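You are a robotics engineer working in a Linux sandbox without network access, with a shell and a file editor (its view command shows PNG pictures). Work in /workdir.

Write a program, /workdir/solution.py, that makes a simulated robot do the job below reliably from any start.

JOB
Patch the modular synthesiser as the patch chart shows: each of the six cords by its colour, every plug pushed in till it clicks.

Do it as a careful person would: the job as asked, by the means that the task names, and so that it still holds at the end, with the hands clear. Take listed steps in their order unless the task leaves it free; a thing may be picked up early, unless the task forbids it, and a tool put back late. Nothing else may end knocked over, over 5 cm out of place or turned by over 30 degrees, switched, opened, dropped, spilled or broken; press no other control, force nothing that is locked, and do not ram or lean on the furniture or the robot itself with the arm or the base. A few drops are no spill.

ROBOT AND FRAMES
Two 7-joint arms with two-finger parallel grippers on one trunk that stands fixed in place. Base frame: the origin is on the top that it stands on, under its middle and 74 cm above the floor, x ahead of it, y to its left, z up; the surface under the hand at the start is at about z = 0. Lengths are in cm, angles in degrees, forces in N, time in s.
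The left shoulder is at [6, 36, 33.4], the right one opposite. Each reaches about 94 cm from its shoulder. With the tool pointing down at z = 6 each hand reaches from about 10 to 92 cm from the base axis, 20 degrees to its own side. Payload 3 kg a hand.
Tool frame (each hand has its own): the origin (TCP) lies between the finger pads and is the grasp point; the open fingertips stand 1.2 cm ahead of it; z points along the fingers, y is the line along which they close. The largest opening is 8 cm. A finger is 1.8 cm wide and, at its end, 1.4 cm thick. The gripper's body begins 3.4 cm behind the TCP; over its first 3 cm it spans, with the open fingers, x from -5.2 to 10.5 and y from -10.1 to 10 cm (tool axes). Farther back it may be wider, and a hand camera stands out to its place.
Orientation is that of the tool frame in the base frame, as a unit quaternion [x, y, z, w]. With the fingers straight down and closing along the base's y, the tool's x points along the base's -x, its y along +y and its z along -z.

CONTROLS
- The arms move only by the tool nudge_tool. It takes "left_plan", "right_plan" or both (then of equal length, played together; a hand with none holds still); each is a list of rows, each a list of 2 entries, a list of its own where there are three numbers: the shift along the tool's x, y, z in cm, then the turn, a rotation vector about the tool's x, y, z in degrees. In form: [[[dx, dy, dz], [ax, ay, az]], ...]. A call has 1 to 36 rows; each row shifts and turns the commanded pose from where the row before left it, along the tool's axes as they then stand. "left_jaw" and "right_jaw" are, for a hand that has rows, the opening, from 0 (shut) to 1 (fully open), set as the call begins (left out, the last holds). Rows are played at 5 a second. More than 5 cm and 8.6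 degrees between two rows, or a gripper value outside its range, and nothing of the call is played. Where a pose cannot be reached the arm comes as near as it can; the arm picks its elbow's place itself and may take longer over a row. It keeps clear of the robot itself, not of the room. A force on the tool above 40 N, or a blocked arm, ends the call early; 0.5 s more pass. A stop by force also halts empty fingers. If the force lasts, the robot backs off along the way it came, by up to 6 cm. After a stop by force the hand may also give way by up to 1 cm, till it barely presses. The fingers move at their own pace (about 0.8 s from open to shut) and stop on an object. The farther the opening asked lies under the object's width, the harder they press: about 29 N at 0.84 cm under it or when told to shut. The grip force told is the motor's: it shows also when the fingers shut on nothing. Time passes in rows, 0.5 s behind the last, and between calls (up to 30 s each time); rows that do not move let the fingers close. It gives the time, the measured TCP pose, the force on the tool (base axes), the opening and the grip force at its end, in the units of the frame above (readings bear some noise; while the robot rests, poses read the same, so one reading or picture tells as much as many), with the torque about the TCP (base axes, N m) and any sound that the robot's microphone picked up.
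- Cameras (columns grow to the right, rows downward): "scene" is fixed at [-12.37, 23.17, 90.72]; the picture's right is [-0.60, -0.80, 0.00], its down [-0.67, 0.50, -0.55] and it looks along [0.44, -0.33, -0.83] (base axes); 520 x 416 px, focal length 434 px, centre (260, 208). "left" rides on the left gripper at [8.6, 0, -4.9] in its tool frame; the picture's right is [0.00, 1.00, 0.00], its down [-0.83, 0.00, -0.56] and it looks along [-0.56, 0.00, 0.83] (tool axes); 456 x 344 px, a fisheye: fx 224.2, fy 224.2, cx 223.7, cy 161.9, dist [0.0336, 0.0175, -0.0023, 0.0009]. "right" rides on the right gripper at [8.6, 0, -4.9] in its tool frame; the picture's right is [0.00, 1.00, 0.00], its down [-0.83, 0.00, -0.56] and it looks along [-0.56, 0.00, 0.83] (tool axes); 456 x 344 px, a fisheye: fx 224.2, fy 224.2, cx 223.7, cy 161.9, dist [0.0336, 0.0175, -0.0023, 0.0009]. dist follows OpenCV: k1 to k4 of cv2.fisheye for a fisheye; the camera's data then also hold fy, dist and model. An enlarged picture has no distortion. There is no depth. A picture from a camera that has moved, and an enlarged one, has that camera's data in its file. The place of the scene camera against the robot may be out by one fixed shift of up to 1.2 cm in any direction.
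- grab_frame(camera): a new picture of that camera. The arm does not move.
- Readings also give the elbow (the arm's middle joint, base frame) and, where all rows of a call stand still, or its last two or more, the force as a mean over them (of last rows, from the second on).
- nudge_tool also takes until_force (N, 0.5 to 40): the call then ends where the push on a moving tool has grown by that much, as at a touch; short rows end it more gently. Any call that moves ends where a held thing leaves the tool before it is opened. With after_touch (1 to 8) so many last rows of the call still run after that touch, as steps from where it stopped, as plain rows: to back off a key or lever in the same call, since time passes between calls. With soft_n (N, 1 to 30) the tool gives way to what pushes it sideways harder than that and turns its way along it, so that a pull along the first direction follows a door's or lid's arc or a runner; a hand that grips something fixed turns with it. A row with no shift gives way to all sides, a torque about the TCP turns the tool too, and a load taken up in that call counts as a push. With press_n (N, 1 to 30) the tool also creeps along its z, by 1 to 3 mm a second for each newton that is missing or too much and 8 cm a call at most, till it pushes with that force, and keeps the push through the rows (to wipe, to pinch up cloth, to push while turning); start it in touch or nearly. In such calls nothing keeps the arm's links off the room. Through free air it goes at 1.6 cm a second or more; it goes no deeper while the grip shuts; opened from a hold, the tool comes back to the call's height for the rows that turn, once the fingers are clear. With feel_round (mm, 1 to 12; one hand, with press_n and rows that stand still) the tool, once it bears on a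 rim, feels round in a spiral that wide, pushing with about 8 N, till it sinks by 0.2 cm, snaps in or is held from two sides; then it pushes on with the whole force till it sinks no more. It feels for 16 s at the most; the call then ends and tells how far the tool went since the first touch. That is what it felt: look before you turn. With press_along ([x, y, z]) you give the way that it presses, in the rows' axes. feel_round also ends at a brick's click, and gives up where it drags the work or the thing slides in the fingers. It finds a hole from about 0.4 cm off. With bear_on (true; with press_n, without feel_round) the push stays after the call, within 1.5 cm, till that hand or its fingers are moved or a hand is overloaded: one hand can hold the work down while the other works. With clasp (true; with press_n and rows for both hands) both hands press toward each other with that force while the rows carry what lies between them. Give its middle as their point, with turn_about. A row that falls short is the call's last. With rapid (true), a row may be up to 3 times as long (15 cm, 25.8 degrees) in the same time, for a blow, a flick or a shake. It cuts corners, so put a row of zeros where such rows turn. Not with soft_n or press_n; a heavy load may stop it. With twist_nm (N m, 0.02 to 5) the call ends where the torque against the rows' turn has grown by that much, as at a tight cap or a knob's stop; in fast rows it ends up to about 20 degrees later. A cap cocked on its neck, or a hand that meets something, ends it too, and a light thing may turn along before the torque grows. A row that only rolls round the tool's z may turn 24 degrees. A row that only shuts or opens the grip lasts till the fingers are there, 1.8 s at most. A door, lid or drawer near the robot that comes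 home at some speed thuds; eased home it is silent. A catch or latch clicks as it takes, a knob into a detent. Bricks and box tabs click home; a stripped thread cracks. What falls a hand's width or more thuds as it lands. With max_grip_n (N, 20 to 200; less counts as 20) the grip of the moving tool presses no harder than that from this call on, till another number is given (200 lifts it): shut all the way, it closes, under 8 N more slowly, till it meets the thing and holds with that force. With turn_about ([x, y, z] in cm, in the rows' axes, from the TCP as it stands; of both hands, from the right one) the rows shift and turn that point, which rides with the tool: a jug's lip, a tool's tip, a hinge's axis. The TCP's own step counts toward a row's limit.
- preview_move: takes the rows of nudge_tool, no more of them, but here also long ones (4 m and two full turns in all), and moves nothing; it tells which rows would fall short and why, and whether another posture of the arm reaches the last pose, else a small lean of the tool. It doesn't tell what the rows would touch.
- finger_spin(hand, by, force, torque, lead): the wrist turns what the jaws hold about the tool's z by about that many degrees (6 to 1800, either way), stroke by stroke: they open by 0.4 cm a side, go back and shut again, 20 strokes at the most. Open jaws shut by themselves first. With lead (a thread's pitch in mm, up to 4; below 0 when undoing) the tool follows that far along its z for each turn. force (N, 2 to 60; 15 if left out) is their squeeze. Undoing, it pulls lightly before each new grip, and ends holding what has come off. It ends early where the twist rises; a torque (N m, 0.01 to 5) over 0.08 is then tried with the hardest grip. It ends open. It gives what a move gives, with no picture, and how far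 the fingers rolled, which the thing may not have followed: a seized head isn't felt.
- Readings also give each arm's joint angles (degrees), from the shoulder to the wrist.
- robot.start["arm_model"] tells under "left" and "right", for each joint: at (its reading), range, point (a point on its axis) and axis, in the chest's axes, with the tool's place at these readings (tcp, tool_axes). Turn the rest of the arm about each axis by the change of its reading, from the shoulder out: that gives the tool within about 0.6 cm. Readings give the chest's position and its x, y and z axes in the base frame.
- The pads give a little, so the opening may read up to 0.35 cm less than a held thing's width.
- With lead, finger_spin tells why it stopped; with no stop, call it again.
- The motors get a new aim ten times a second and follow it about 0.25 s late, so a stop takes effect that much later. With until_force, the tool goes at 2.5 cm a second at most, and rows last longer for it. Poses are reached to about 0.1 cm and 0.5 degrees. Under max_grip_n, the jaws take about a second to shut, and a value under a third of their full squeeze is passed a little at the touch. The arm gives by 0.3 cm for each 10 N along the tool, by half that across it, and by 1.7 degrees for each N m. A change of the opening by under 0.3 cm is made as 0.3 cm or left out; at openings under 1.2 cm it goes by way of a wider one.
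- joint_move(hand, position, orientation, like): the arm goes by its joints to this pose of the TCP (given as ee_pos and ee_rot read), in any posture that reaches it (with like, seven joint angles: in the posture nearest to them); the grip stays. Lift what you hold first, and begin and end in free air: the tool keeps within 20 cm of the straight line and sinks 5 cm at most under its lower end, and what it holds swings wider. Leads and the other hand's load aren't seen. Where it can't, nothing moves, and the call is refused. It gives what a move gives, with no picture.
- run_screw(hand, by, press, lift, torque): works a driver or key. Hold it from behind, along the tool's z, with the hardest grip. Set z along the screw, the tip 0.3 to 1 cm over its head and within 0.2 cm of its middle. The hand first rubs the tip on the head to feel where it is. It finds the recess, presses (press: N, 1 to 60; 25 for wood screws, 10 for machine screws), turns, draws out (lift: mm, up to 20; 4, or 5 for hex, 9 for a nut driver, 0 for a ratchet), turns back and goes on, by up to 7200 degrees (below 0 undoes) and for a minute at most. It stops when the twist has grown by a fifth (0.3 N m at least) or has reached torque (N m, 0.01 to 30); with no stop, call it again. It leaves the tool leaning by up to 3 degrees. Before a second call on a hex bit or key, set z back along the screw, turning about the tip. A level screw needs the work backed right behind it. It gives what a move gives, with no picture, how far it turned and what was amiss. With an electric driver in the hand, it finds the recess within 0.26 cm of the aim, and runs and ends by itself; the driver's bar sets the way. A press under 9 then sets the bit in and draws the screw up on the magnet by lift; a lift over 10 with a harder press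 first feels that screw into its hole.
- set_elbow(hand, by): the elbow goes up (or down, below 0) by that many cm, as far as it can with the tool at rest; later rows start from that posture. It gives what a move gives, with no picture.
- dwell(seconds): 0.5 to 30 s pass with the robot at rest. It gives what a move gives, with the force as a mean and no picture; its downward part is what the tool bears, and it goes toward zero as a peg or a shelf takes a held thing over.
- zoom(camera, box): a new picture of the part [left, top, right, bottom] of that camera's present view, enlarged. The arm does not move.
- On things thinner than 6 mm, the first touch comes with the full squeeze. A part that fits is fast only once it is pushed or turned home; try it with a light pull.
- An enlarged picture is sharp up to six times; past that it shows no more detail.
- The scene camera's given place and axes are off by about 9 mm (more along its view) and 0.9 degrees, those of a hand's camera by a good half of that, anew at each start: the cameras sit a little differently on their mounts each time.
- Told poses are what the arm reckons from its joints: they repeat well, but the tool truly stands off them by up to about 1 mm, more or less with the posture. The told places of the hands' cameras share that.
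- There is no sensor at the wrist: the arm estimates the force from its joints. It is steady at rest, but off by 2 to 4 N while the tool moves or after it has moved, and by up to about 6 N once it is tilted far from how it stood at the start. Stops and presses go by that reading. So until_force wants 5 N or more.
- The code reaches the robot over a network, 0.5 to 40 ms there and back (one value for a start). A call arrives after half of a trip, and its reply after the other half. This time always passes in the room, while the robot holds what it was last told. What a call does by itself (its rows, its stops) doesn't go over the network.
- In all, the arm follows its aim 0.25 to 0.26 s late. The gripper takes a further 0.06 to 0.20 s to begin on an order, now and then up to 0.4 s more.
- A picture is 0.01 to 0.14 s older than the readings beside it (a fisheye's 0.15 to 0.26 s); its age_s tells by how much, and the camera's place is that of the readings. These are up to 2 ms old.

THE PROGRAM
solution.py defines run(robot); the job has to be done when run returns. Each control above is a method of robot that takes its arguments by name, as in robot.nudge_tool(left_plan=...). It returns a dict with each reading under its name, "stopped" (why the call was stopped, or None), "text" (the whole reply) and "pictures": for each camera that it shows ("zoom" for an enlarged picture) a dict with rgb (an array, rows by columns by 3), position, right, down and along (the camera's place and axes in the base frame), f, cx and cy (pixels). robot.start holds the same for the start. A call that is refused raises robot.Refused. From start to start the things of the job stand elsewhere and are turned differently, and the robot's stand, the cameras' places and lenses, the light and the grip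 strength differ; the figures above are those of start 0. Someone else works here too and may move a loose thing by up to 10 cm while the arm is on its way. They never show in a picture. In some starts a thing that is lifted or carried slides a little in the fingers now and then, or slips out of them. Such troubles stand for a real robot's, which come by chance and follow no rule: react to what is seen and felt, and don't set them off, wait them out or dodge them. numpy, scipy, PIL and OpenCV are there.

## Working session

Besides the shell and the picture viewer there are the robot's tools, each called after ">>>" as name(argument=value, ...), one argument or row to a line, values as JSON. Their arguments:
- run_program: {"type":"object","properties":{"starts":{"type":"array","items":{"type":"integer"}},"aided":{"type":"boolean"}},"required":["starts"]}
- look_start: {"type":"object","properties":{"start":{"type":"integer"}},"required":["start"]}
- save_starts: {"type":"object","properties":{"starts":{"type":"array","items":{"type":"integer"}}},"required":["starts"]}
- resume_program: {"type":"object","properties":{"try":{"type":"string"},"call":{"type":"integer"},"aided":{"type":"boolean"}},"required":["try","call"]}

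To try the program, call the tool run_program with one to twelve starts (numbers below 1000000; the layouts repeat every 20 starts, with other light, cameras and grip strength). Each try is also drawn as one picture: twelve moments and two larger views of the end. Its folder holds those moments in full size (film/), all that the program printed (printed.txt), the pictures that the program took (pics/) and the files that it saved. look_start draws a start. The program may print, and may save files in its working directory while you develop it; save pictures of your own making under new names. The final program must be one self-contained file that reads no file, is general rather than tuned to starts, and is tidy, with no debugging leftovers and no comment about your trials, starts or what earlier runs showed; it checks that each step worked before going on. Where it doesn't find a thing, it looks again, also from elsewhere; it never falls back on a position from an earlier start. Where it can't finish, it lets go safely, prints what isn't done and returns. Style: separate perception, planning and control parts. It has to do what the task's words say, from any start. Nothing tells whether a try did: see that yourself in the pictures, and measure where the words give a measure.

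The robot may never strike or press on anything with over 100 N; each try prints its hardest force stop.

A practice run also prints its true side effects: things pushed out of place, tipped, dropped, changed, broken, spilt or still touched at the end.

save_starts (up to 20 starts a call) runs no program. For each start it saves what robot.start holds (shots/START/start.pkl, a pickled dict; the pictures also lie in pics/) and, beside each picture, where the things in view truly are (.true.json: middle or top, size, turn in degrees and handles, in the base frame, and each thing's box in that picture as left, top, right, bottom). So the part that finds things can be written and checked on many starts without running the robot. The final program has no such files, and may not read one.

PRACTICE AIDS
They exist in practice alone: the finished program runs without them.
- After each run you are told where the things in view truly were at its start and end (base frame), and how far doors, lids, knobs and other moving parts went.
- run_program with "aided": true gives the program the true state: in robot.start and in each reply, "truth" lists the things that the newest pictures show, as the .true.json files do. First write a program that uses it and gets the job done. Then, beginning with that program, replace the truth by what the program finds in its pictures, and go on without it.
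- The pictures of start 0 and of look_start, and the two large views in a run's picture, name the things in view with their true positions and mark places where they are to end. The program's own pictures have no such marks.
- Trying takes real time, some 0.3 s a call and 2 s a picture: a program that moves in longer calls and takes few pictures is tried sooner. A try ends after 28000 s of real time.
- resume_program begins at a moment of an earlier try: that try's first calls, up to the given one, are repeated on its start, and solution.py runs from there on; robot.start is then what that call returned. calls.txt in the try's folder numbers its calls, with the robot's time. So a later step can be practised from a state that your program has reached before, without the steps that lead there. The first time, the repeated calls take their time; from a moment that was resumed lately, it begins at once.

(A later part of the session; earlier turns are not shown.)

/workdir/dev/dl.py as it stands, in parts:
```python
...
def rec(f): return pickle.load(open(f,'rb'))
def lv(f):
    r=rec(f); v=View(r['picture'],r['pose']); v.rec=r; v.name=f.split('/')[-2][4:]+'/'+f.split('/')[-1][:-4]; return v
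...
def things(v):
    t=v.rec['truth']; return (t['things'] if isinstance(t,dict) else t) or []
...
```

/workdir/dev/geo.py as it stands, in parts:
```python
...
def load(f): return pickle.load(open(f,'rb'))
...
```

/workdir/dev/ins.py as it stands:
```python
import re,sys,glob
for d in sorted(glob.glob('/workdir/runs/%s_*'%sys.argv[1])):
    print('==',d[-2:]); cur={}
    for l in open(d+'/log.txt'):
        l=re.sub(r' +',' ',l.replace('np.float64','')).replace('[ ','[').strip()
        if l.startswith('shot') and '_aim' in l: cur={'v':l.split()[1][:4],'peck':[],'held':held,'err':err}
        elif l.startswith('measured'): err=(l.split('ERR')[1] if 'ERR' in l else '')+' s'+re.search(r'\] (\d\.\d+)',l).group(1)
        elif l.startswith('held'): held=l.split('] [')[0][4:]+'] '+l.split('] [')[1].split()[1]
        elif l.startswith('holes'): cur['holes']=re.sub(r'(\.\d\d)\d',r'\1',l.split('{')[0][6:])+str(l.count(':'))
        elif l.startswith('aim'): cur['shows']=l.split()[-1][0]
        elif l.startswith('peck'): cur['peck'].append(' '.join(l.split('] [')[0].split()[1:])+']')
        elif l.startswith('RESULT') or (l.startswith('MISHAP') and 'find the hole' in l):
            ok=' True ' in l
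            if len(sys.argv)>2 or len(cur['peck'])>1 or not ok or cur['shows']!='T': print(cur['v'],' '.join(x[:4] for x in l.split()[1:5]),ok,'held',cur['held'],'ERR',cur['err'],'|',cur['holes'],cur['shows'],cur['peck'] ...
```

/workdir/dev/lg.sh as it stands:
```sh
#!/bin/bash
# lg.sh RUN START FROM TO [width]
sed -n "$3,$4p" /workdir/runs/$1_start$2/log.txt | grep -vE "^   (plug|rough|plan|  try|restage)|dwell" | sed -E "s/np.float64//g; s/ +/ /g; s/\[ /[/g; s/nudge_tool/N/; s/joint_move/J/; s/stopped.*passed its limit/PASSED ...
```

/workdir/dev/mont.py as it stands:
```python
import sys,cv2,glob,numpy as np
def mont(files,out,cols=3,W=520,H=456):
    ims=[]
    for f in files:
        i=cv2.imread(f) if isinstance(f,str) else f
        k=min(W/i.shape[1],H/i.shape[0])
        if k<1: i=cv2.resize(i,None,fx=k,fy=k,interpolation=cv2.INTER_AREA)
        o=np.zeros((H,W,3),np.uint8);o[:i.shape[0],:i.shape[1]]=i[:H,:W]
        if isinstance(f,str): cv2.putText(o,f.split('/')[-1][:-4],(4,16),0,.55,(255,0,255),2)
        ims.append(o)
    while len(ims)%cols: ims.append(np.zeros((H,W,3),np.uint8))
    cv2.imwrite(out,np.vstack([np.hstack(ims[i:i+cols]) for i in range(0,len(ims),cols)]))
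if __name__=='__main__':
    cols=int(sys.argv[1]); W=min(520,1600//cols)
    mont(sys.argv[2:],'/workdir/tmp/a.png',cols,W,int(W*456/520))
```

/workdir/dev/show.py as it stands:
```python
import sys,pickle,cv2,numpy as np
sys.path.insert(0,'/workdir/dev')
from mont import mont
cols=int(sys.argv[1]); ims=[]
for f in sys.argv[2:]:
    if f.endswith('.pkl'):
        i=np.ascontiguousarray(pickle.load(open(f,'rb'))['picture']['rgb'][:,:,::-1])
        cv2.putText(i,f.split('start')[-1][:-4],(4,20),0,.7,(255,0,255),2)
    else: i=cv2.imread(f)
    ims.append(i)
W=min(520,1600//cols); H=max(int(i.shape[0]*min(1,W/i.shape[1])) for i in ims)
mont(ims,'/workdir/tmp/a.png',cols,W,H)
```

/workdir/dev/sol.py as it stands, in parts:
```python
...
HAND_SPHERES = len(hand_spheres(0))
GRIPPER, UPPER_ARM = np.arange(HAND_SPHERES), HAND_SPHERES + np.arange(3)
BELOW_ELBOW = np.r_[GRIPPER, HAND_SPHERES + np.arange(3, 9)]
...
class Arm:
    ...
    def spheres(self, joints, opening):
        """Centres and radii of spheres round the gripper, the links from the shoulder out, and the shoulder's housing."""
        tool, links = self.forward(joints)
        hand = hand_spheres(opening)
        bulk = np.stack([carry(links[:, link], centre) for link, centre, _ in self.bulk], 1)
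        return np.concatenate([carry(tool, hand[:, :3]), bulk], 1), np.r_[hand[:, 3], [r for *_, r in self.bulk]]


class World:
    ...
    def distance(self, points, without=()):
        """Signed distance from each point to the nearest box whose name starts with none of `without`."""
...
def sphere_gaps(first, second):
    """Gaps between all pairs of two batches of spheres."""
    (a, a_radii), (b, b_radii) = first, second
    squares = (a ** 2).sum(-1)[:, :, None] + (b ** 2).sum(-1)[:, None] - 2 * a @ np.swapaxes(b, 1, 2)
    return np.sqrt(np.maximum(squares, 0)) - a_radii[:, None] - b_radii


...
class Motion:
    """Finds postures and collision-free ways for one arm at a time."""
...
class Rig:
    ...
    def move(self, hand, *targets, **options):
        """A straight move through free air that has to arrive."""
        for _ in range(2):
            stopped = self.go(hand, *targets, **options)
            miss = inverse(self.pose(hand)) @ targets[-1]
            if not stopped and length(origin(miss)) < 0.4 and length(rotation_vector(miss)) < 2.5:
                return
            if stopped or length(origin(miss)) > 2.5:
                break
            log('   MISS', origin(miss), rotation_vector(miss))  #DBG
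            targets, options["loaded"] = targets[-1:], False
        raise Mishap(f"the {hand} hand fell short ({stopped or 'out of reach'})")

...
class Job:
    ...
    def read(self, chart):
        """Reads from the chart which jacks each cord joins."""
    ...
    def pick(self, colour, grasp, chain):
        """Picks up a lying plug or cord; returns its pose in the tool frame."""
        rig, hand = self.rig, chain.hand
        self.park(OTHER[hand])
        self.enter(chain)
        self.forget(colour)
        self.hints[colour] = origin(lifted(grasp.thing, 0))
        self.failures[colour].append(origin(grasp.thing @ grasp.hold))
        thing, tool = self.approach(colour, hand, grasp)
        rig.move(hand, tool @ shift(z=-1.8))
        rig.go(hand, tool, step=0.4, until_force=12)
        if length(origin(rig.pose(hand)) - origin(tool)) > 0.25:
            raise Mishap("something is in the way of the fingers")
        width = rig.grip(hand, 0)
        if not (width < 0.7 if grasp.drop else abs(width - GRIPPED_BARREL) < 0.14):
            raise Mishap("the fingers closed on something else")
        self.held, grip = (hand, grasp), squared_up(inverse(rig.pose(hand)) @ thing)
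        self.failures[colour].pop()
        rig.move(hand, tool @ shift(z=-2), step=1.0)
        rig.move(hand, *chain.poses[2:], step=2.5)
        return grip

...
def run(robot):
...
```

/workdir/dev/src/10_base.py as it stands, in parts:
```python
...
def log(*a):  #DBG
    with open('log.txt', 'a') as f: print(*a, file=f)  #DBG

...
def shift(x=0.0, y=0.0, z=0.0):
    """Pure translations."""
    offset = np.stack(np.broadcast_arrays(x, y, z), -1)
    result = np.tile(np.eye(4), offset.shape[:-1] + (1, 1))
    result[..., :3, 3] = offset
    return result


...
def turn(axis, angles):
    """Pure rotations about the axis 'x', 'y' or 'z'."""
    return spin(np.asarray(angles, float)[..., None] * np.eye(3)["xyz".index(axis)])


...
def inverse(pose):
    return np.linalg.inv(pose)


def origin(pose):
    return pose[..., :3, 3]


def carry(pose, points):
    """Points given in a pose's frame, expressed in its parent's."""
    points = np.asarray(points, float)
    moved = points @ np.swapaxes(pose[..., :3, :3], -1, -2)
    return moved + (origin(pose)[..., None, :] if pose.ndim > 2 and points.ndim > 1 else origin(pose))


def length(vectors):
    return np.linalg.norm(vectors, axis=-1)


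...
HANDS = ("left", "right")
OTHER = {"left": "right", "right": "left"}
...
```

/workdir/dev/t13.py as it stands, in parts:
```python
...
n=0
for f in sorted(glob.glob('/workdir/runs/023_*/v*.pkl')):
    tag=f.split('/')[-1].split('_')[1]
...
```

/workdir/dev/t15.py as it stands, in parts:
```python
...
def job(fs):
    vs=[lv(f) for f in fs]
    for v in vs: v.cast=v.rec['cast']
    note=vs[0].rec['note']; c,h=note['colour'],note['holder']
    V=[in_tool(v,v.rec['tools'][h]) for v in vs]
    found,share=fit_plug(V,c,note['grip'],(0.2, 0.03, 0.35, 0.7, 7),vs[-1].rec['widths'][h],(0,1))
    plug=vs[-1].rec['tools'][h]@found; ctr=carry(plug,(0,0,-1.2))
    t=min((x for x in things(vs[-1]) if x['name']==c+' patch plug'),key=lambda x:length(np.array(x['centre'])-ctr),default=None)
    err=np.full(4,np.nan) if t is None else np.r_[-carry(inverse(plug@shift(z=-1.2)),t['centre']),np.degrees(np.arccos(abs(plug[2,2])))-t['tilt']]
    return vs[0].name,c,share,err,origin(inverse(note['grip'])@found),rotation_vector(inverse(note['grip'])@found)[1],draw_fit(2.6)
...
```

```bash
cd /workdir/runs; python3 ../dev/show.py 4 023_start54/v159*pkl 023_start54/v160*pkl 023_start54/v161*pkl 023_start54/v16[34]*pkl 023_start43/v09[01]*pkl 023_start43/v089*pkl 023_start54/v029*pkl 023_start54/v040*pkl 023_start54/v05[12]*pkl;  grep -n UNPLUG 023_start54/log.txt | head -3; ../dev/lg.sh 023 54 175 215 200 | grep -vE "^ t="
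```

```text
164:UNPLUG green FILTER SWEEP left
269:UNPLUG green FILTER SWEEP left
371:UNPLUG green FILTER SWEEP left
 shot v030_spot_left
 known {'red': ([([24.0, 39.4], -83), ([19.8, 39.4], -90)], 22), 'yellow': ([([31.4, 39.9], -90), ([27.8, 40.1], -83)], 25), 'blue': ([([36.6, 42.7], -83), ([41.4, 41.9], -90)], 18), 'green': ([([34.3
PLAN green 4.5 left FILTER SWEEP 231.0 (array([40.52, -18.01, 0.6 ]), (-70.0))
 shot v031_pick_left
 shot v032_pick_left
 fit [0.02 0.1 -0.04 -5.17 6.52 0. 0. 0. ] good 0.59 128 sd [0.04 0.01 0.02 0.37 0.86]
 pick green left [42.19 48.44 0.62] pitch 6.5 rise 0.2 share 0.59 vs planned [0. 0.11 0.02] ERR [-0.1 -0.04 -0.14] tilt -7.5
 shot v033_offer_right
 shot v034_offer_right
 shot v035_offer_left
```

View /workdir/tmp/a.png

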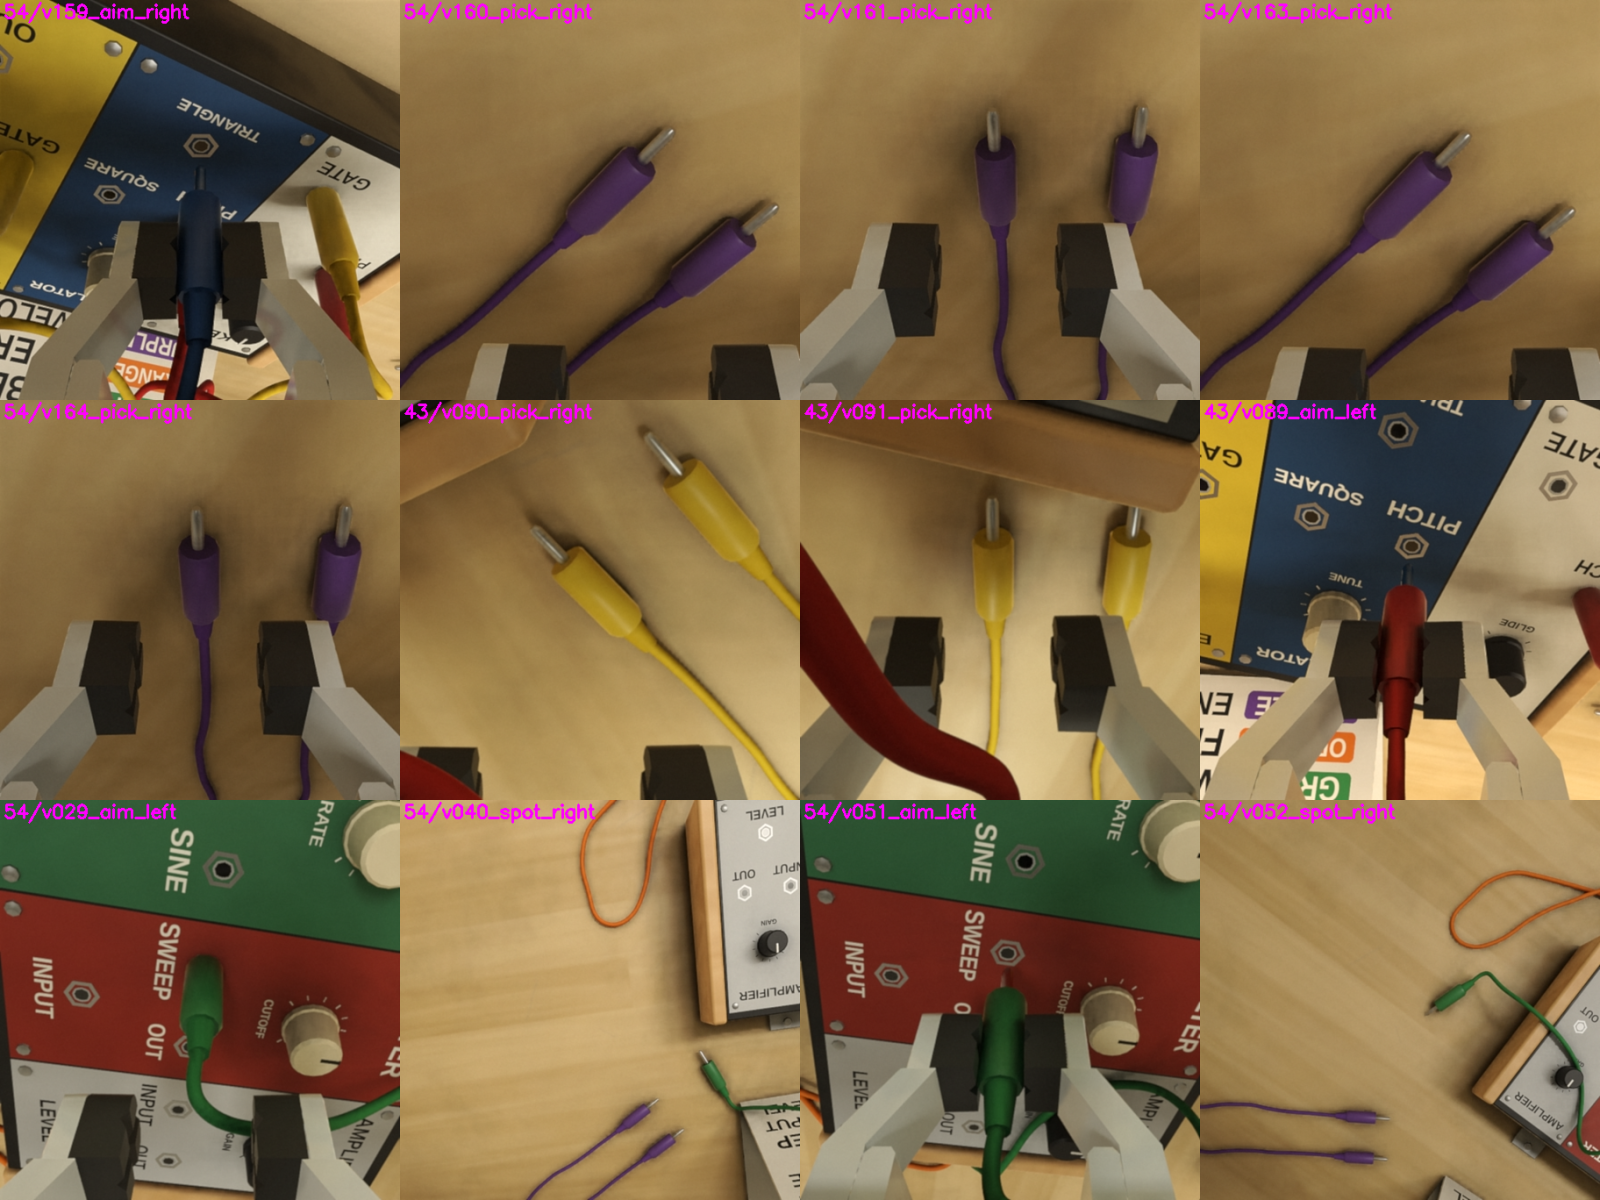

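```bash
cd /workdir; python3 - <<'E'
import re,glob,subprocess
for s,pat,n,k in (('44','in the way',7,1),('50','in the way',7,1),('51','in the way',5,3),('50','fell short',7,1),('51','fell short',7,1),('45','fell short',6,1),('43','fell short .out',5,1),('46','fell short',4,1)):
    L=[i+1 for i,l in enumerate(open(f'runs/023_start{s}/log.txt')) if l.startswith('MISHAP') and re.search(pat,l)]
    for i in L[:k]:
        print('--',s,i); print(re.sub(r"\['stops.*",'',subprocess.run(['dev/lg.sh','023',s,str(i-n),str(i),'200'],capture_output=True,text=True).stdout),end='')
E
```

```text
-- 44 93
RESTAGE green 86.0
 t=91.5 J right p [34.57 -64.54 8.24] F [1.4 -1.1 0.8] w 2.46 q [-45 8 0 155 0 16 -115] ['head pan, tilt: [-14.9, 67.4]']
 shot v019_pick_right
 t=94.2 N right p [34.36 -64.46 4.64] F [0.6 -1.1 0.3] w 2.46 q [-38 16 -5 154 8 10 -82] ['head pan, tilt: [-14.9, 67.4]']
 shot v020_pick_right
 t=96.0 N right p [34.51 -64.67 2.97] F [0.4 -1.1 0.8] w 2.46 q [-39 19 -4 153 9 9 -81] ['head pan, tilt: [-14.9, 67.4]']
 t=97.7 N right p [34.57 -64.67 1.6 ] F [0.3 -1. 5.9] w 2.46 q [-40 22 -2 152 10 6 -82] stopped in row 5 (right hand): the force on the tool changed by as much as was asked; the commanded pose now lie
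MISHAP green something is in the way of the fingers 97.7
-- 50 93
RESTAGE green 88.0
 t=93.2 J right p [37.43 -63.04 8.16] F [-0.5 -0.5 1.6] w 2.47 q [-40 10 0 153 0 17 -114] 
 shot v019_pick_right
 t=96.0 N right p [37.5 -62.65 4.77] F [0.2 -0.3 0.9] w 2.47 q [-33 16 -6 152 9 11 -77] 
 shot v020_pick_right
 t=97.8 N right p [37.45 -62.84 2.98] F [-0.9 -0.9 0.2] w 2.47 q [-34 20 -4 151 9 10 -79] 
 t=99.6 N right p [37.56 -62.89 1.6 ] F [0.5 0.1 3.8] w 2.47 q [-34 23 -4 150 9 7 -79] stopped in row 5 (right hand): the force on the tool changed by as much as was asked; the commanded pose now lies
MISHAP green something is in the way of the fingers 99.6
-- 51 278
 fit [-0.14 -0. -0.04 -1.51 -2.54 0. 0. 0. ] good 0.88 134 sd [0.02 0.01 0.01 0.24 0.75]
 pick orange right [38.31 -45.12 0.46] pitch -2.5 rise -0.0 share 0.88 vs planned [-0.02 -0.04 -0.14] ERR [-0.09 0.02 -0. ] tilt -2.5
 t=304.8 N right p [37.44 -47.01 3.26] F [0.8 1.3 -1. ] w 2.52 q [-26 14 3 158 -62 19 -28] 
 t=306.3 N right p [37.4 -47.32 1.93] F [-1.8 3.8 9.2] w 2.49 q [-24 17 1 156 -69 17 -21] 
MISHAP orange something is in the way of the fingers 306.3
-- 51 304
 fit [-0.01 -0.02 -0.09 3.55 4.96 0. 0. 0. ] good 0.74 130 sd [0.03 0.01 0.01 0.3 0.84]
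 pick orange right [40.07 -43.82 0.59] pitch 5.0 rise -0.0 share 0.74 vs planned [-0.03 -0.08 -0.01] ERR [-0.1 -0. -0.13] tilt -5.0
 t=325.3 N right p [40.06 -44. 3.25] F [-0.6 0.1 -1.1] w 2.52 q [-13 15 4 158 43 10 43] 
 t=326.8 N right p [40.11 -43.89 1.81] F [0.6 1.8 8.6] w 2.52 q [-15 18 8 157 47 7 39] 
MISHAP orange something is in the way of the fingers 326.8
-- 51 617
 fit [-0.08 -0.12 0.02 0.63 2.75 0. 0. 0. ] good 0.77 132 sd [0.03 0.01 0.01 0.36 0.81]
 pick yellow right [30.44 16.85 0.52] pitch 2.7 rise 0.2 share 0.77 vs planned [1.1 0.45 -0.08] ERR [-0.13 -0.02 -0.01] tilt -2.7
 t=630.4 N right p [30.44 17.05 3.48] F [2. -0.3 -1.8] w 2.48 q [53 37 13 113 -21 39 -24] 
 t=632.1 N right p [30.38 16.91 2.41] F [0.9 -1.3 -2.3] w 2.48 q [54 38 12 113 -22 38 -24] stopped in row 5 (right hand): the force on the tool changed by as much as was asked; the commanded pose now 
MISHAP yellow something is in the way of the fingers 632.1
-- 50 379
 REFUSED right [31.33 -53.41 8.4 ] [0. 0. -1.] [-139.3, 37.1, 84.0, 165.0, -76.3, 38.2, -9.5] from [-133.7, 42.8, 79.5, 161.6, -79.4, 42.4, -6.9] other [0.0, -44.9, 0.1, 115.0, 0.0, 104.8, 0.3] it fou
 REFUSED right [32.13 -53.63 8.09] [0. 0.01 -1. ] [-136.5, 40.0, 81.8, 163.3, -77.9, 40.3, -8.2] from [-133.7, 42.8, 79.5, 161.6, -79.4, 42.4, -6.9] other [0.0, -44.9, 0.1, 115.0, 0.0, 104.8, 0.3] it 
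 REFUSED right [32.51 -53.71 7.88] [0. 0.01 -1. ] [-135.1, 41.4, 80.6, 162.4, -78.6, 41.3, -7.5] from [-133.7, 42.8, 79.5, 161.6, -79.4, 42.4, -6.9] other [0.0, -44.9, 0.1, 115.0, 0.0, 104.8, 0.3] it 
 t=399.1 N right p [32.87 -53.77 7.61] F [0.7 -0.4 -0.4] w 3.0 q [-134 43 80 162 -79 42 -7] 
 MISS [0.3 0.22 -0.27] [0.27 -0.05 0.09]
 t=399.9 N right p [32.87 -53.77 7.61] F [0.8 -0.7 -0.4] w 3.0 q [-134 43 80 162 -79 42 -7] 
 MISS [0.3 0.21 -0.27] [0.27 -0.05 -0.05]
MISHAP orange the right hand fell short (out of reach) 399.9
-- 51 520
 REFUSED right [26.96 -57.62 7.54] [-0.24 -0.06 -0.97] [-138.5, 33.2, 83.4, 161.7, -71.0, 49.5, 7.4] from [-135.6, 30.7, 82.0, 160.4, -67.9, 48.8, 6.1] other [0.2, -45.1, 0.0, 115.0, 0.0, 104.9, 0.1] 
 t=582.3 N right p [26.99 -57.64 7.52] F [2. 1.6 -1.9] w 2.48 q [-139 36 83 161 -72 52 8] 
 REFUSED right [26.75 -57.2 7.64] [-0.21 -0.06 -0.98] [-141.3, 35.7, 84.7, 163.0, -74.1, 50.2, 8.8] from [-139.0, 36.3, 83.4, 161.3, -72.4, 52.2, 8.0] other [0.2, -45.1, 0.1, 115.0, 0.0, 104.9, 0.1] i
 t=583.0 N right p [27. -57.64 7.52] F [2. 1.7 -2. ] w 2.48 q [-139 36 83 161 -72 52 8] 
 MISS [0.25 0.44 -0.08] [0.86 -1.56 -0.14]
 t=583.7 N right p [27. -57.64 7.52] F [2. 1.7 -2. ] w 2.48 q [-139 36 83 161 -72 52 8] 
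 MISS [0.25 0.44 -0.08] [0.86 -1.56 -0.14]
MISHAP red the right hand fell short (out of reach) 583.7
-- 45 1030
 REFUSED left [28.41 -34.09 35. ] [-0. -0. -1.] [55.1, 39.7, 28.2, 61.9, -17.7, 82.3, -20.1] from [50.4, 41.1, 18.3, 69.1, -8.1, 91.8, -22.0] other [-0.2, -44.9, 0.0, 114.8, 0.1, 105.3, -0.1] it found
 t=1112.8 J left p [32.55 -29.08 29.64] F [0.4 1.4 -0.2] w 2.51 q [53 40 23 65 -13 87 -21] 
 REFUSED left [28.41 -34.09 35. ] [-0. -0. -1.] [55.1, 39.7, 28.2, 61.9, -17.7, 82.3, -20.1] from [52.9, 40.5, 23.1, 65.3, -13.1, 87.3, -20.8] other [-0.2, -44.8, 0.1, 114.8, 0.2, 105.3, -0.1] it foun
 t=1113.6 J left p [30.62 -31.63 32.25] F [0. 0.7 2.4] w 2.51 q [55 40 24 64 -14 85 -21] 
 REFUSED left [28.41 -34.09 35. ] [-0. -0. -1.] [55.1, 39.7, 28.2, 61.9, -17.7, 82.3, -20.1] from [54.9, 39.8, 24.0, 63.6, -14.3, 84.8, -21.1] other [-0.2, -44.8, 0.1, 114.8, 0.2, 105.2, -0.1] it foun
 t=1114.3 N left p [30.42 -31.76 32.45] F [0.3 -0.5 0.9] w 2.51 q [55 40 24 64 -14 84 -21] 
MISHAP purple the left hand fell short (out of reach) 1114.3
-- 43 1572
 REFUSED left [28.55 -33.95 35. ] [-0. -0. -1.] [54.8, 39.5, 28.3, 62.3, -17.7, 82.1, -20.1] from [44.6, 30.8, 30.6, 80.9, -20.8, 87.9, -20.9] other [-0.1, -45.0, 0.1, 115.0, 0.0, 105.2, -0.1] it foun
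 t=1790.8 J left p [30.89 -28.51 32.76] F [-0.6 -2.4 -1. ] w 2.52 q [50 35 29 72 -19 85 -21] 
 REFUSED left [28.55 -33.95 35. ] [-0. -0. -1.] [54.8, 39.5, 28.3, 62.3, -17.7, 82.1, -20.1] from [49.7, 35.1, 29.3, 71.7, -18.9, 84.9, -20.7] other [-0.1, -45.0, 0.1, 115.0, 0.0, 105.2, -0.1] it foun
 REFUSED left [29.72 -31.33 33.85] [0.01 0.07 -1. ] [52.2, 37.3, 28.8, 67.0, -18.3, 83.5, -20.4] from [49.7, 35.1, 29.3, 71.7, -18.9, 84.9, -20.7] other [-0.1, -45.0, 0.1, 115.0, 0.0, 105.2, -0.1] it 
 t=1791.5 N left p [30.75 -28.85 32.94] F [-0.1 -2.1 -2.9] w 2.52 q [50 35 29 71 -19 85 -20] 
MISHAP purple the left hand fell short (out of reach) 1791.5
-- 46 365
 t=417.3 N right p [32.36 -18.92 7.15] F [-2.1 -0.5 2.9] w 1.15 q [142 -6 -118 169 -32 10 -184] PASSED at 47 N 
 t=419.1 N right p [32.37 -18.92 7.15] F [-0.4 -0.9 -0.3] w 1.85 q [142 -6 -118 169 -32 10 -184] 
 RESULT orange FILTER OUT right True 419.1
 t=420.0 N right p [32.34 -18.94 7.6 ] F [0.9 -2. -0.4] w 1.85 q [130 -4 -104 170 -24 10 -190] 
MISHAP orange the right hand fell short (out of reach) 420.0
```

```bash
cd /workdir; grep -h REFUSED runs/023*/log.txt | sed -E 's/.*other \[[^]]*\] //' | sed -E 's/[0-9.]+/N/g' | sort | uniq -c; grep -c REFUSED runs/023*/log.txt | tr '\n' ' '; grep -h REFUSED runs/023*/log.txt | awk '{print $2}' | sort | uniq -c; cd runs;  python3 ../dev/show.py 4 023_start44/v01[789]*pkl 023_start44/v020*pkl 023_start50/v01[89]*pkl 023_start50/v020*pkl $(for n in 278 304 617; do head -$n 023_start51/log.txt | grep shot | tail -1 | awk '{print "023_start51/"$2".pkl"}'; done)
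```

```text
    137 it found no way there; nothing moved
runs/023_start42/log.txt:1 runs/023_start43/log.txt:30 runs/023_start44/log.txt:6 runs/023_start45/log.txt:40 runs/023_start46/log.txt:6 runs/023_start50/log.txt:27 runs/023_start51/log.txt:25 runs/023_start54/log.txt:2      66 left
     71 right
```

View /workdir/tmp/a.png

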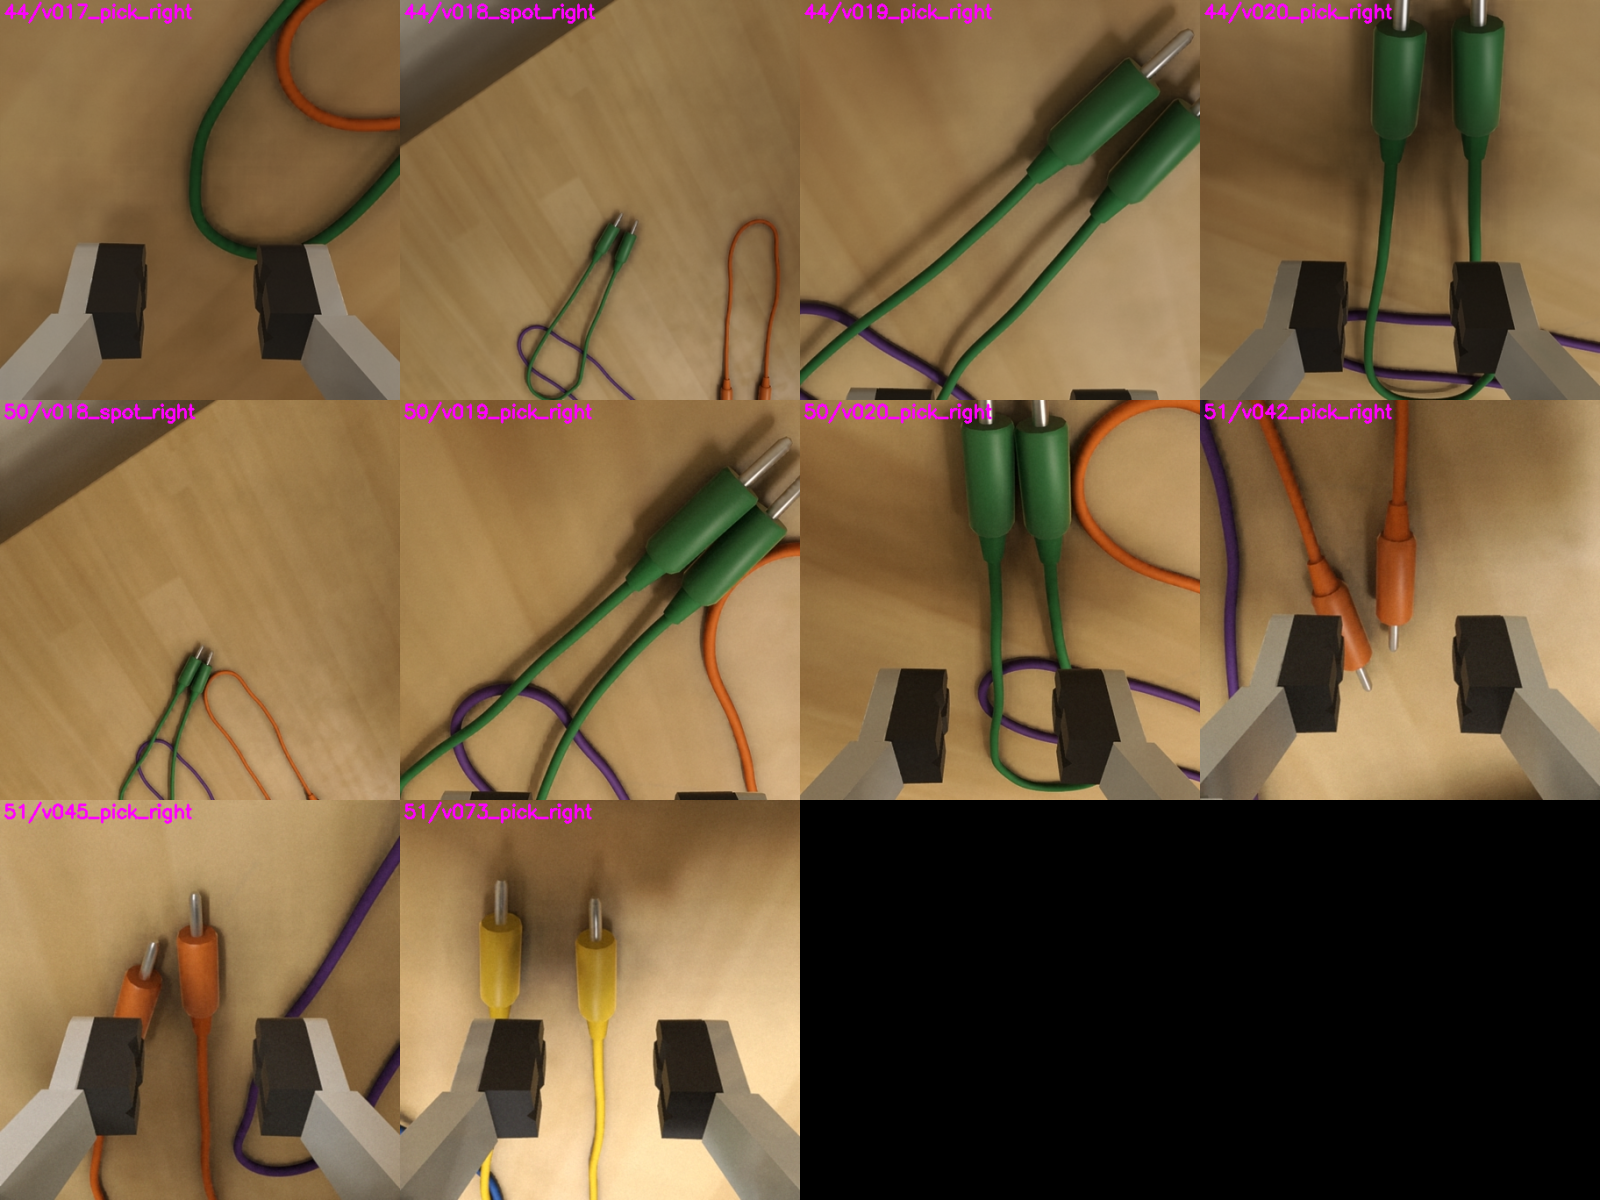

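```bash
cd /workdir/dev; cat > x.py <<'E'
from dl import *
import re
sol.log=lambda *a:0
# slips between held and aim
for d in sorted(glob.glob('/workdir/runs/023_*')):
    fs=sorted(glob.glob(d+'/v*.pkl')); o=[]
    for k,f in enumerate(fs):
        if '_aim_' in f and '_held_' in fs[k-1]:
            a,b=lv(fs[k-1]),lv(f); n=b.rec['note']; h,c=n['holder'],n['colour']
            if c=='purple': continue
            r=[]
            for v in (a,b):
                tool=v.rec['tools'][h]; t=min((x for x in things(v) if x['name']==c+' patch plug'),key=lambda x:length(np.array(x['centre'])-origin(tool)))
                r.append(carry(inverse(tool),t['centre']))
            plug=b.rec['tools'][h]@n['grip']
            if length(r[1]-r[0])>0.17 or t['tilt']>2: o.append(f"{b.name[8:12]} {c} {(r[1]-r[0]).round(2)} tilt {t['tilt']} vs {np.degrees(np.arccos(abs(plug[2,2]))):.1f}")
    print(d[-2:],o)
# landings
print()
for d in sorted(glob.glob('/workdir/runs/023_*')):
    L=open(d+'/log.txt').read().replace('np.float64','').split('\n'); o=[]; want=None
    for l in L:
        m=re.match(r'PLAN (\w+) .*array\(\[ *(\S+), +(\S+), .*\(([-\d.]+)\)\)',l)
        if m: want=(m.group(1),np.array([float(m.group(2)),float(m.group(3))]),float(m.group(4))); ok=False
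        if l.startswith('MISHAP'): want=None
        if want and 'RESULT' in l: ok=True
        if want and ok and l.startswith('  known'):
            K=eval(l[8:])[want[0]][0]
            if K:
                P=shift(*want[1])@turn('z',want[2]); e=carry(inverse(P),np.r_[K[0][0],0])
                o.append(f"{want[0][:2]}({e[0]:.0f},{e[1]:.0f},{(K[0][1]-want[2]+180)%360-180:.0f})"); want=None
    print(d[-2:],' '.join(o))
E
python3 x.py
```

```text
42 ['v056 orange [0.08 0.15 0.04] tilt 0 vs 0.2']
43 ['v054 orange [-0.14  0.01 -0.1 ] tilt 1 vs 0.3']
44 ['v095 yellow [-0.16  0.02 -0.07] tilt 0 vs 0.3', 'v189 blue [-0.02  0.1  -0.05] tilt 3 vs 0.1']
45 ['v059 orange [0.03 0.02 0.04] tilt 8 vs 0.2', 'v164 blue [ 0.06 -0.05 -0.01] tilt 4 vs 0.3']
46 ['v033 green [-0.07  0.15 -0.07] tilt 1 vs 0.3']
50 ['v066 red [ 0.15 -0.02 -0.02] tilt 3 vs 0.2']
51 ['v027 green [-0.11 -0.21 -0.11] tilt 1 vs 0.1', 'v037 green [-0.07 -0.07 -0.16] tilt 3 vs 0.4', 'v058 orange [-0.11 -0.1  -0.16] tilt 1 vs 0.3', 'v068 orange [-0.11 -0.07 -0.17] tilt 2 vs 0.3', 'v113 blue [-0.06  0.05 -0.16] tilt 0 vs 0.1', 'v158 red [-0.09 -0.   -0.04] tilt 4 vs 0.2']
54 ['v102 red [0.06 0.16 0.  ] tilt 1 vs 0.3']

42 gr(-1,-1,-18) or(3,-0,-20) re(-4,-2,5) bl(-2,1,58) pu(-1,1,-42) pu(-7,0,32) pu(-11,4,-178)
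43 gr(-3,1,-18) or(-1,0,-18) re(1,0,32) ye(-1,-1,10)
44 or(-6,-2,-38) ye(1,-3,-27) gr(-2,1,-125) bl(-5,-4,-50) bl(-3,5,48)
45 gr(-4,2,-30) or(-4,-1,-22) pu(-1,0,-15) pu(-3,-4,-23)
46 re(-1,3,-23) ye(1,-1,32) bl(3,1,-5) pu(-1,1,-30)
50 or(-3,-1,-22) re(-1,-0,42) ye(-0,-1,20) gr(-4,3,-15) bl(1,1,18)
51 gr(-6,5,-15) bl(-3,-0,40) pu(-3,-0,-35)
54 gr(-5,-2,-88) gr(-7,8,-88) gr(-3,-2,55) or(-3,-4,10) ye(-2,1,40) bl(0,-4,-3) pu(-2,-1,25) gr(-3,3,72) gr(-9,-3,-95) gr(-11,4,75) pu(-0,2,42)
```

```bash
cd /workdir/dev; cat > t16.py <<'E'
from dl import *
import re
sol.log=lambda *a:0
st=pickle.load(open(sorted(glob.glob('/workdir/shots/0/start.pkl'))[0],'rb'))
M=Motion(st); names=['u1','u2','u3','elb','crook','f1','f2','f3','wrist','h1','h2']
def nm(i): return 'hand%d'%i if i<HAND_SPHERES else names[i-HAND_SPHERES]
def gaps(h,q,o):
    A=M.arms[h].spheres(q[None],3); Bq=M.arms[OTHER[h]].spheres(o[None],8); r=[]
    g=sphere_gaps(A,Bq)[0]; i,j=np.unravel_index(g.argmin(),g.shape); r.append(f'other {g.min():.1f} {nm(i)}-{nm(j)}')
    I=np.r_[GRIPPER,HAND_SPHERES+np.arange(6,9)]; J=HAND_SPHERES+np.array([0,1,9,10])
    g=sphere_gaps((A[0][:,I],A[1][I]),(A[0][:,J],A[1][J]))[0]; i,j=np.unravel_index(g.argmin(),g.shape); r.append(f'self {g.min():.1f} {nm(I[i])}-{nm(J[j])}')
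    g=M.world.distance(A[0][0,BELOW_ELBOW],('table','fence'))-A[1][BELOW_ELBOW]; r.append(f'world {g.min():.1f} {nm(BELOW_ELBOW[g.argmin()])}')
    return ' | '.join(r)
seen=[]
for d in sorted(glob.glob('/workdir/runs/%s_*'%sys.argv[1])):
    for l in open(d+'/log.txt'):
        if 'REFUSED' in l:
            h=l.split()[1]; q,f,o=[np.array(eval(x)) for x in re.findall(r'\[[^\[\]]*,[^\[\]]*\]',l)]
            if any(h==hh and abs(q-s).max()<14 for hh,s in seen): continue
            seen.append((h,q)); print(d[-2:],h,q.round().astype(int),'step',abs(q-f).max().round(),gaps(h,q,o))
E
python3 t16.py 023
```

```text
42 right [ 69  42   0  82   0  56 -21] step 101.0 other 4.9 wrist-h1 | self 22.5 f2-u2 | world 3.5 elb
43 left [  27   10   -6   89    1   93 -182] step 216.0 other 32.4 h1-h2 | self 21.7 f2-u2 | world 13.7 elb
43 left [ 55  13 -48  94   2  90 -74] step 108.0 other 36.4 h1-h2 | self 21.0 f2-u2 | world 13.7 elb
43 left [ 55  40  28  62 -18  82 -20] step 37.0 other 0.8 hand20-hand3 | self 23.9 f2-u2 | world 3.9 hand6
44 left [68 44  2 79 -2 57  0] step 92.0 other 5.0 wrist-h2 | self 22.7 f2-u2 | world 3.8 elb
44 right [-144   38   86  167  -78   39  -80] step 87.0 other 33.5 h1-h1 | self -5.4 f3-h2 | world 4.5 f3
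45 right [-138   32   82  163  -72   34  -14] step 115.0 other 34.3 h1-h1 | self -3.5 f3-h2 | world 6.2 f3
45 right [ 52 -11  12 117  -3  69  -4] step 132.0 other 11.7 hand20-hand6 | self 17.2 f2-u2 | world 5.0 f3
45 right [ -9   4  56  98  -4  98 -70] step 66.0 other 19.3 wrist-hand6 | self 20.4 f2-u2 | world 13.7 elb
45 right [   0   10   56   63   -9  148 -176] step 67.0 other 21.4 hand20-hand13 | self 23.8 f2-u2 | world 13.7 elb
46 right [  88  -42  -68  167  -56   48 -169] step 195.0 other 33.2 hand13-h1 | self -4.1 f3-h1 | world 4.5 f3
46 right [-67  32  87 142 -10  85  79] step 80.0 other 36.3 hand23-h1 | self 6.3 hand6-h2 | world 13.7 elb
46 right [-97  52 109 169 -64  56 100] step 52.0 other 36.5 hand23-h1 | self -5.5 f3-h2 | world 3.5 f3
50 right [-141   48   84  164  -82   49   -7] step 7.0 other 33.9 h1-h1 | self -4.1 f3-h2 | world 5.7 f3
50 right [-144   72   82  164  -92   70   -6] step 5.0 other 33.5 h1-h1 | self -3.9 f3-h2 | world 5.8 f3
50 right [  28   -3   36  103    0   82 -118] step 88.0 other 6.6 hand20-hand6 | self 19.7 f2-u2 | world 5.8 f3
51 right [-152   40   90  169  -83   48   12] step 20.0 other 32.6 h1-h1 | self -6.4 f3-h2 | world 3.5 f3
54 left [ -52  -37   -3  139   -2   78 -179] step 94.0 other 35.9 h1-h2 | self 12.3 f2-u2 | world 11.1 elb
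```

```bash
cd /workdir/dev; cat > x.py <<'E'
from dl import *
import re
sol.log=lambda *a:0
st=pickle.load(open('/workdir/shots/0/start.pkl','rb')); M=Motion(st)
R=[]
for d in sorted(glob.glob('/workdir/runs/023_*')):
    for n,l in enumerate(open(d+'/log.txt')):
        m=re.search(r't=\S+ (nudge_tool|joint_move) (\w+) p .* q \[([^\]]*)\]',l)
        if m: R.append((d[-2:],n,m.group(2),np.array(m.group(3).split(),float),m.group(1)[0]))
for h in HANDS:
    r=[x for x in R if x[2]==h]; Q=np.array([x[3] for x in r]); A=M.arms[h].spheres(Q,3)
    I=np.r_[GRIPPER,HAND_SPHERES+np.arange(6,9)]; J=HAND_SPHERES+np.array([9,10])
    g=sphere_gaps((A[0][:,I],A[1][I]),(A[0][:,J],A[1][J])).min((1,2)); last=None
    print(h,np.percentile(g,[0,1,2,5,10,50]))
    for k,x in enumerate(r):
        if g[k]<-1 and (last is None or x[0]!=last[0] or x[1]>last[1]+25): print('  ',x[0],x[1],x[3].astype(int),round(g[k:k+8].min(),1)); last=x
E
python3 x.py; grep -B30 "^   t=415.4" ../runs/023_start46/log.txt | grep -E "t=|aim|peck" | tail -9 | sed -E 's/ +/ /g' | cut -c1-170
```

```text
left [-3.43  6.35  7.62  9.01 10.68 24.62]
   43 466 [ 69  13 -70 165  39  31  50] -3.4
right [-9.16 -3.46 -2.31  5.81  7.94 18.28]
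   43 131 [-156  -41   96  166   79   41  103] -4.9
   44 372 [-120   27   72  162  -64   42  -81] -7.1
   45 338 [-124   24   72  160  -63   38  -17] -5.5
   45 1139 [-164   -4   86  174   33    8 -172] -9.2
   46 346 [  87  -40  -67  167  -55   47 -170] -6.4
   46 430 [-90  46 104 162 -49  62  94] -5.6
   50 365 [-126   30   76  161  -72   31   -9] -2.7
   50 393 [-141   76   80  162  -94   74   -5] -2.7
   50 1213 [-123   29   76  162  -64   39   -3] -7.0
   51 510 [-136   31   82  160  -68   49    6] -2.3
   51 536 [-139   36   83  161  -72   52    8] -2.3
   51 562 [-139   36   83  161  -72   52    8] -2.3
   51 590 [-139   36   83  161  -72   52    8] -2.3
   51 1043 [  -8  -26  -70  171  -55   30 -208] -6.4
 t=405.4 joint_move right p [ 32.34 -18.87 16. ] F [-0.2 0. -1.5] w 1.12 q [ 87 -40 -67 167 -55 47 -170] 
 t=406.3 nudge_tool right p [ 32.38 -18.98 13.29] F [ 0.3 0.5 -1.1] w 1.12 q [ 91 -33 -73 168 -58 38 -168] 
 t=408.6 nudge_tool right p [ 32.31 -18.92 9.6 ] F [ 0.4 -0.4 0.3] w 1.12 q [ 101 -16 -81 168 -51 21 -172] 
 shot v052_aim_right
 aim FILTER OUT True
 t=410.5 nudge_tool right p [ 32.32 -18.93 9.21] F [-0.1 -0.8 -0.3] w 1.12 q [ 104 -14 -84 168 -49 20 -173] 
 t=413.0 nudge_tool right p [ 32.33 -18.94 7.85] F [-2.7 1.5 5.4] w 1.12 q [ 121 -7 -98 169 -38 12 -180] 
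 peck 0.66 [-0.02 0.01] [-2.7 1.5 5.4]
 t=415.4 nudge_tool right p [ 32.35 -18.92 7.15] F [-2.1 -1.9 4. ] w 1.15 q [ 142 -5 -118 169 -32 10 -184] stopped in row 7 (right hand): the force on the tool passed its
```

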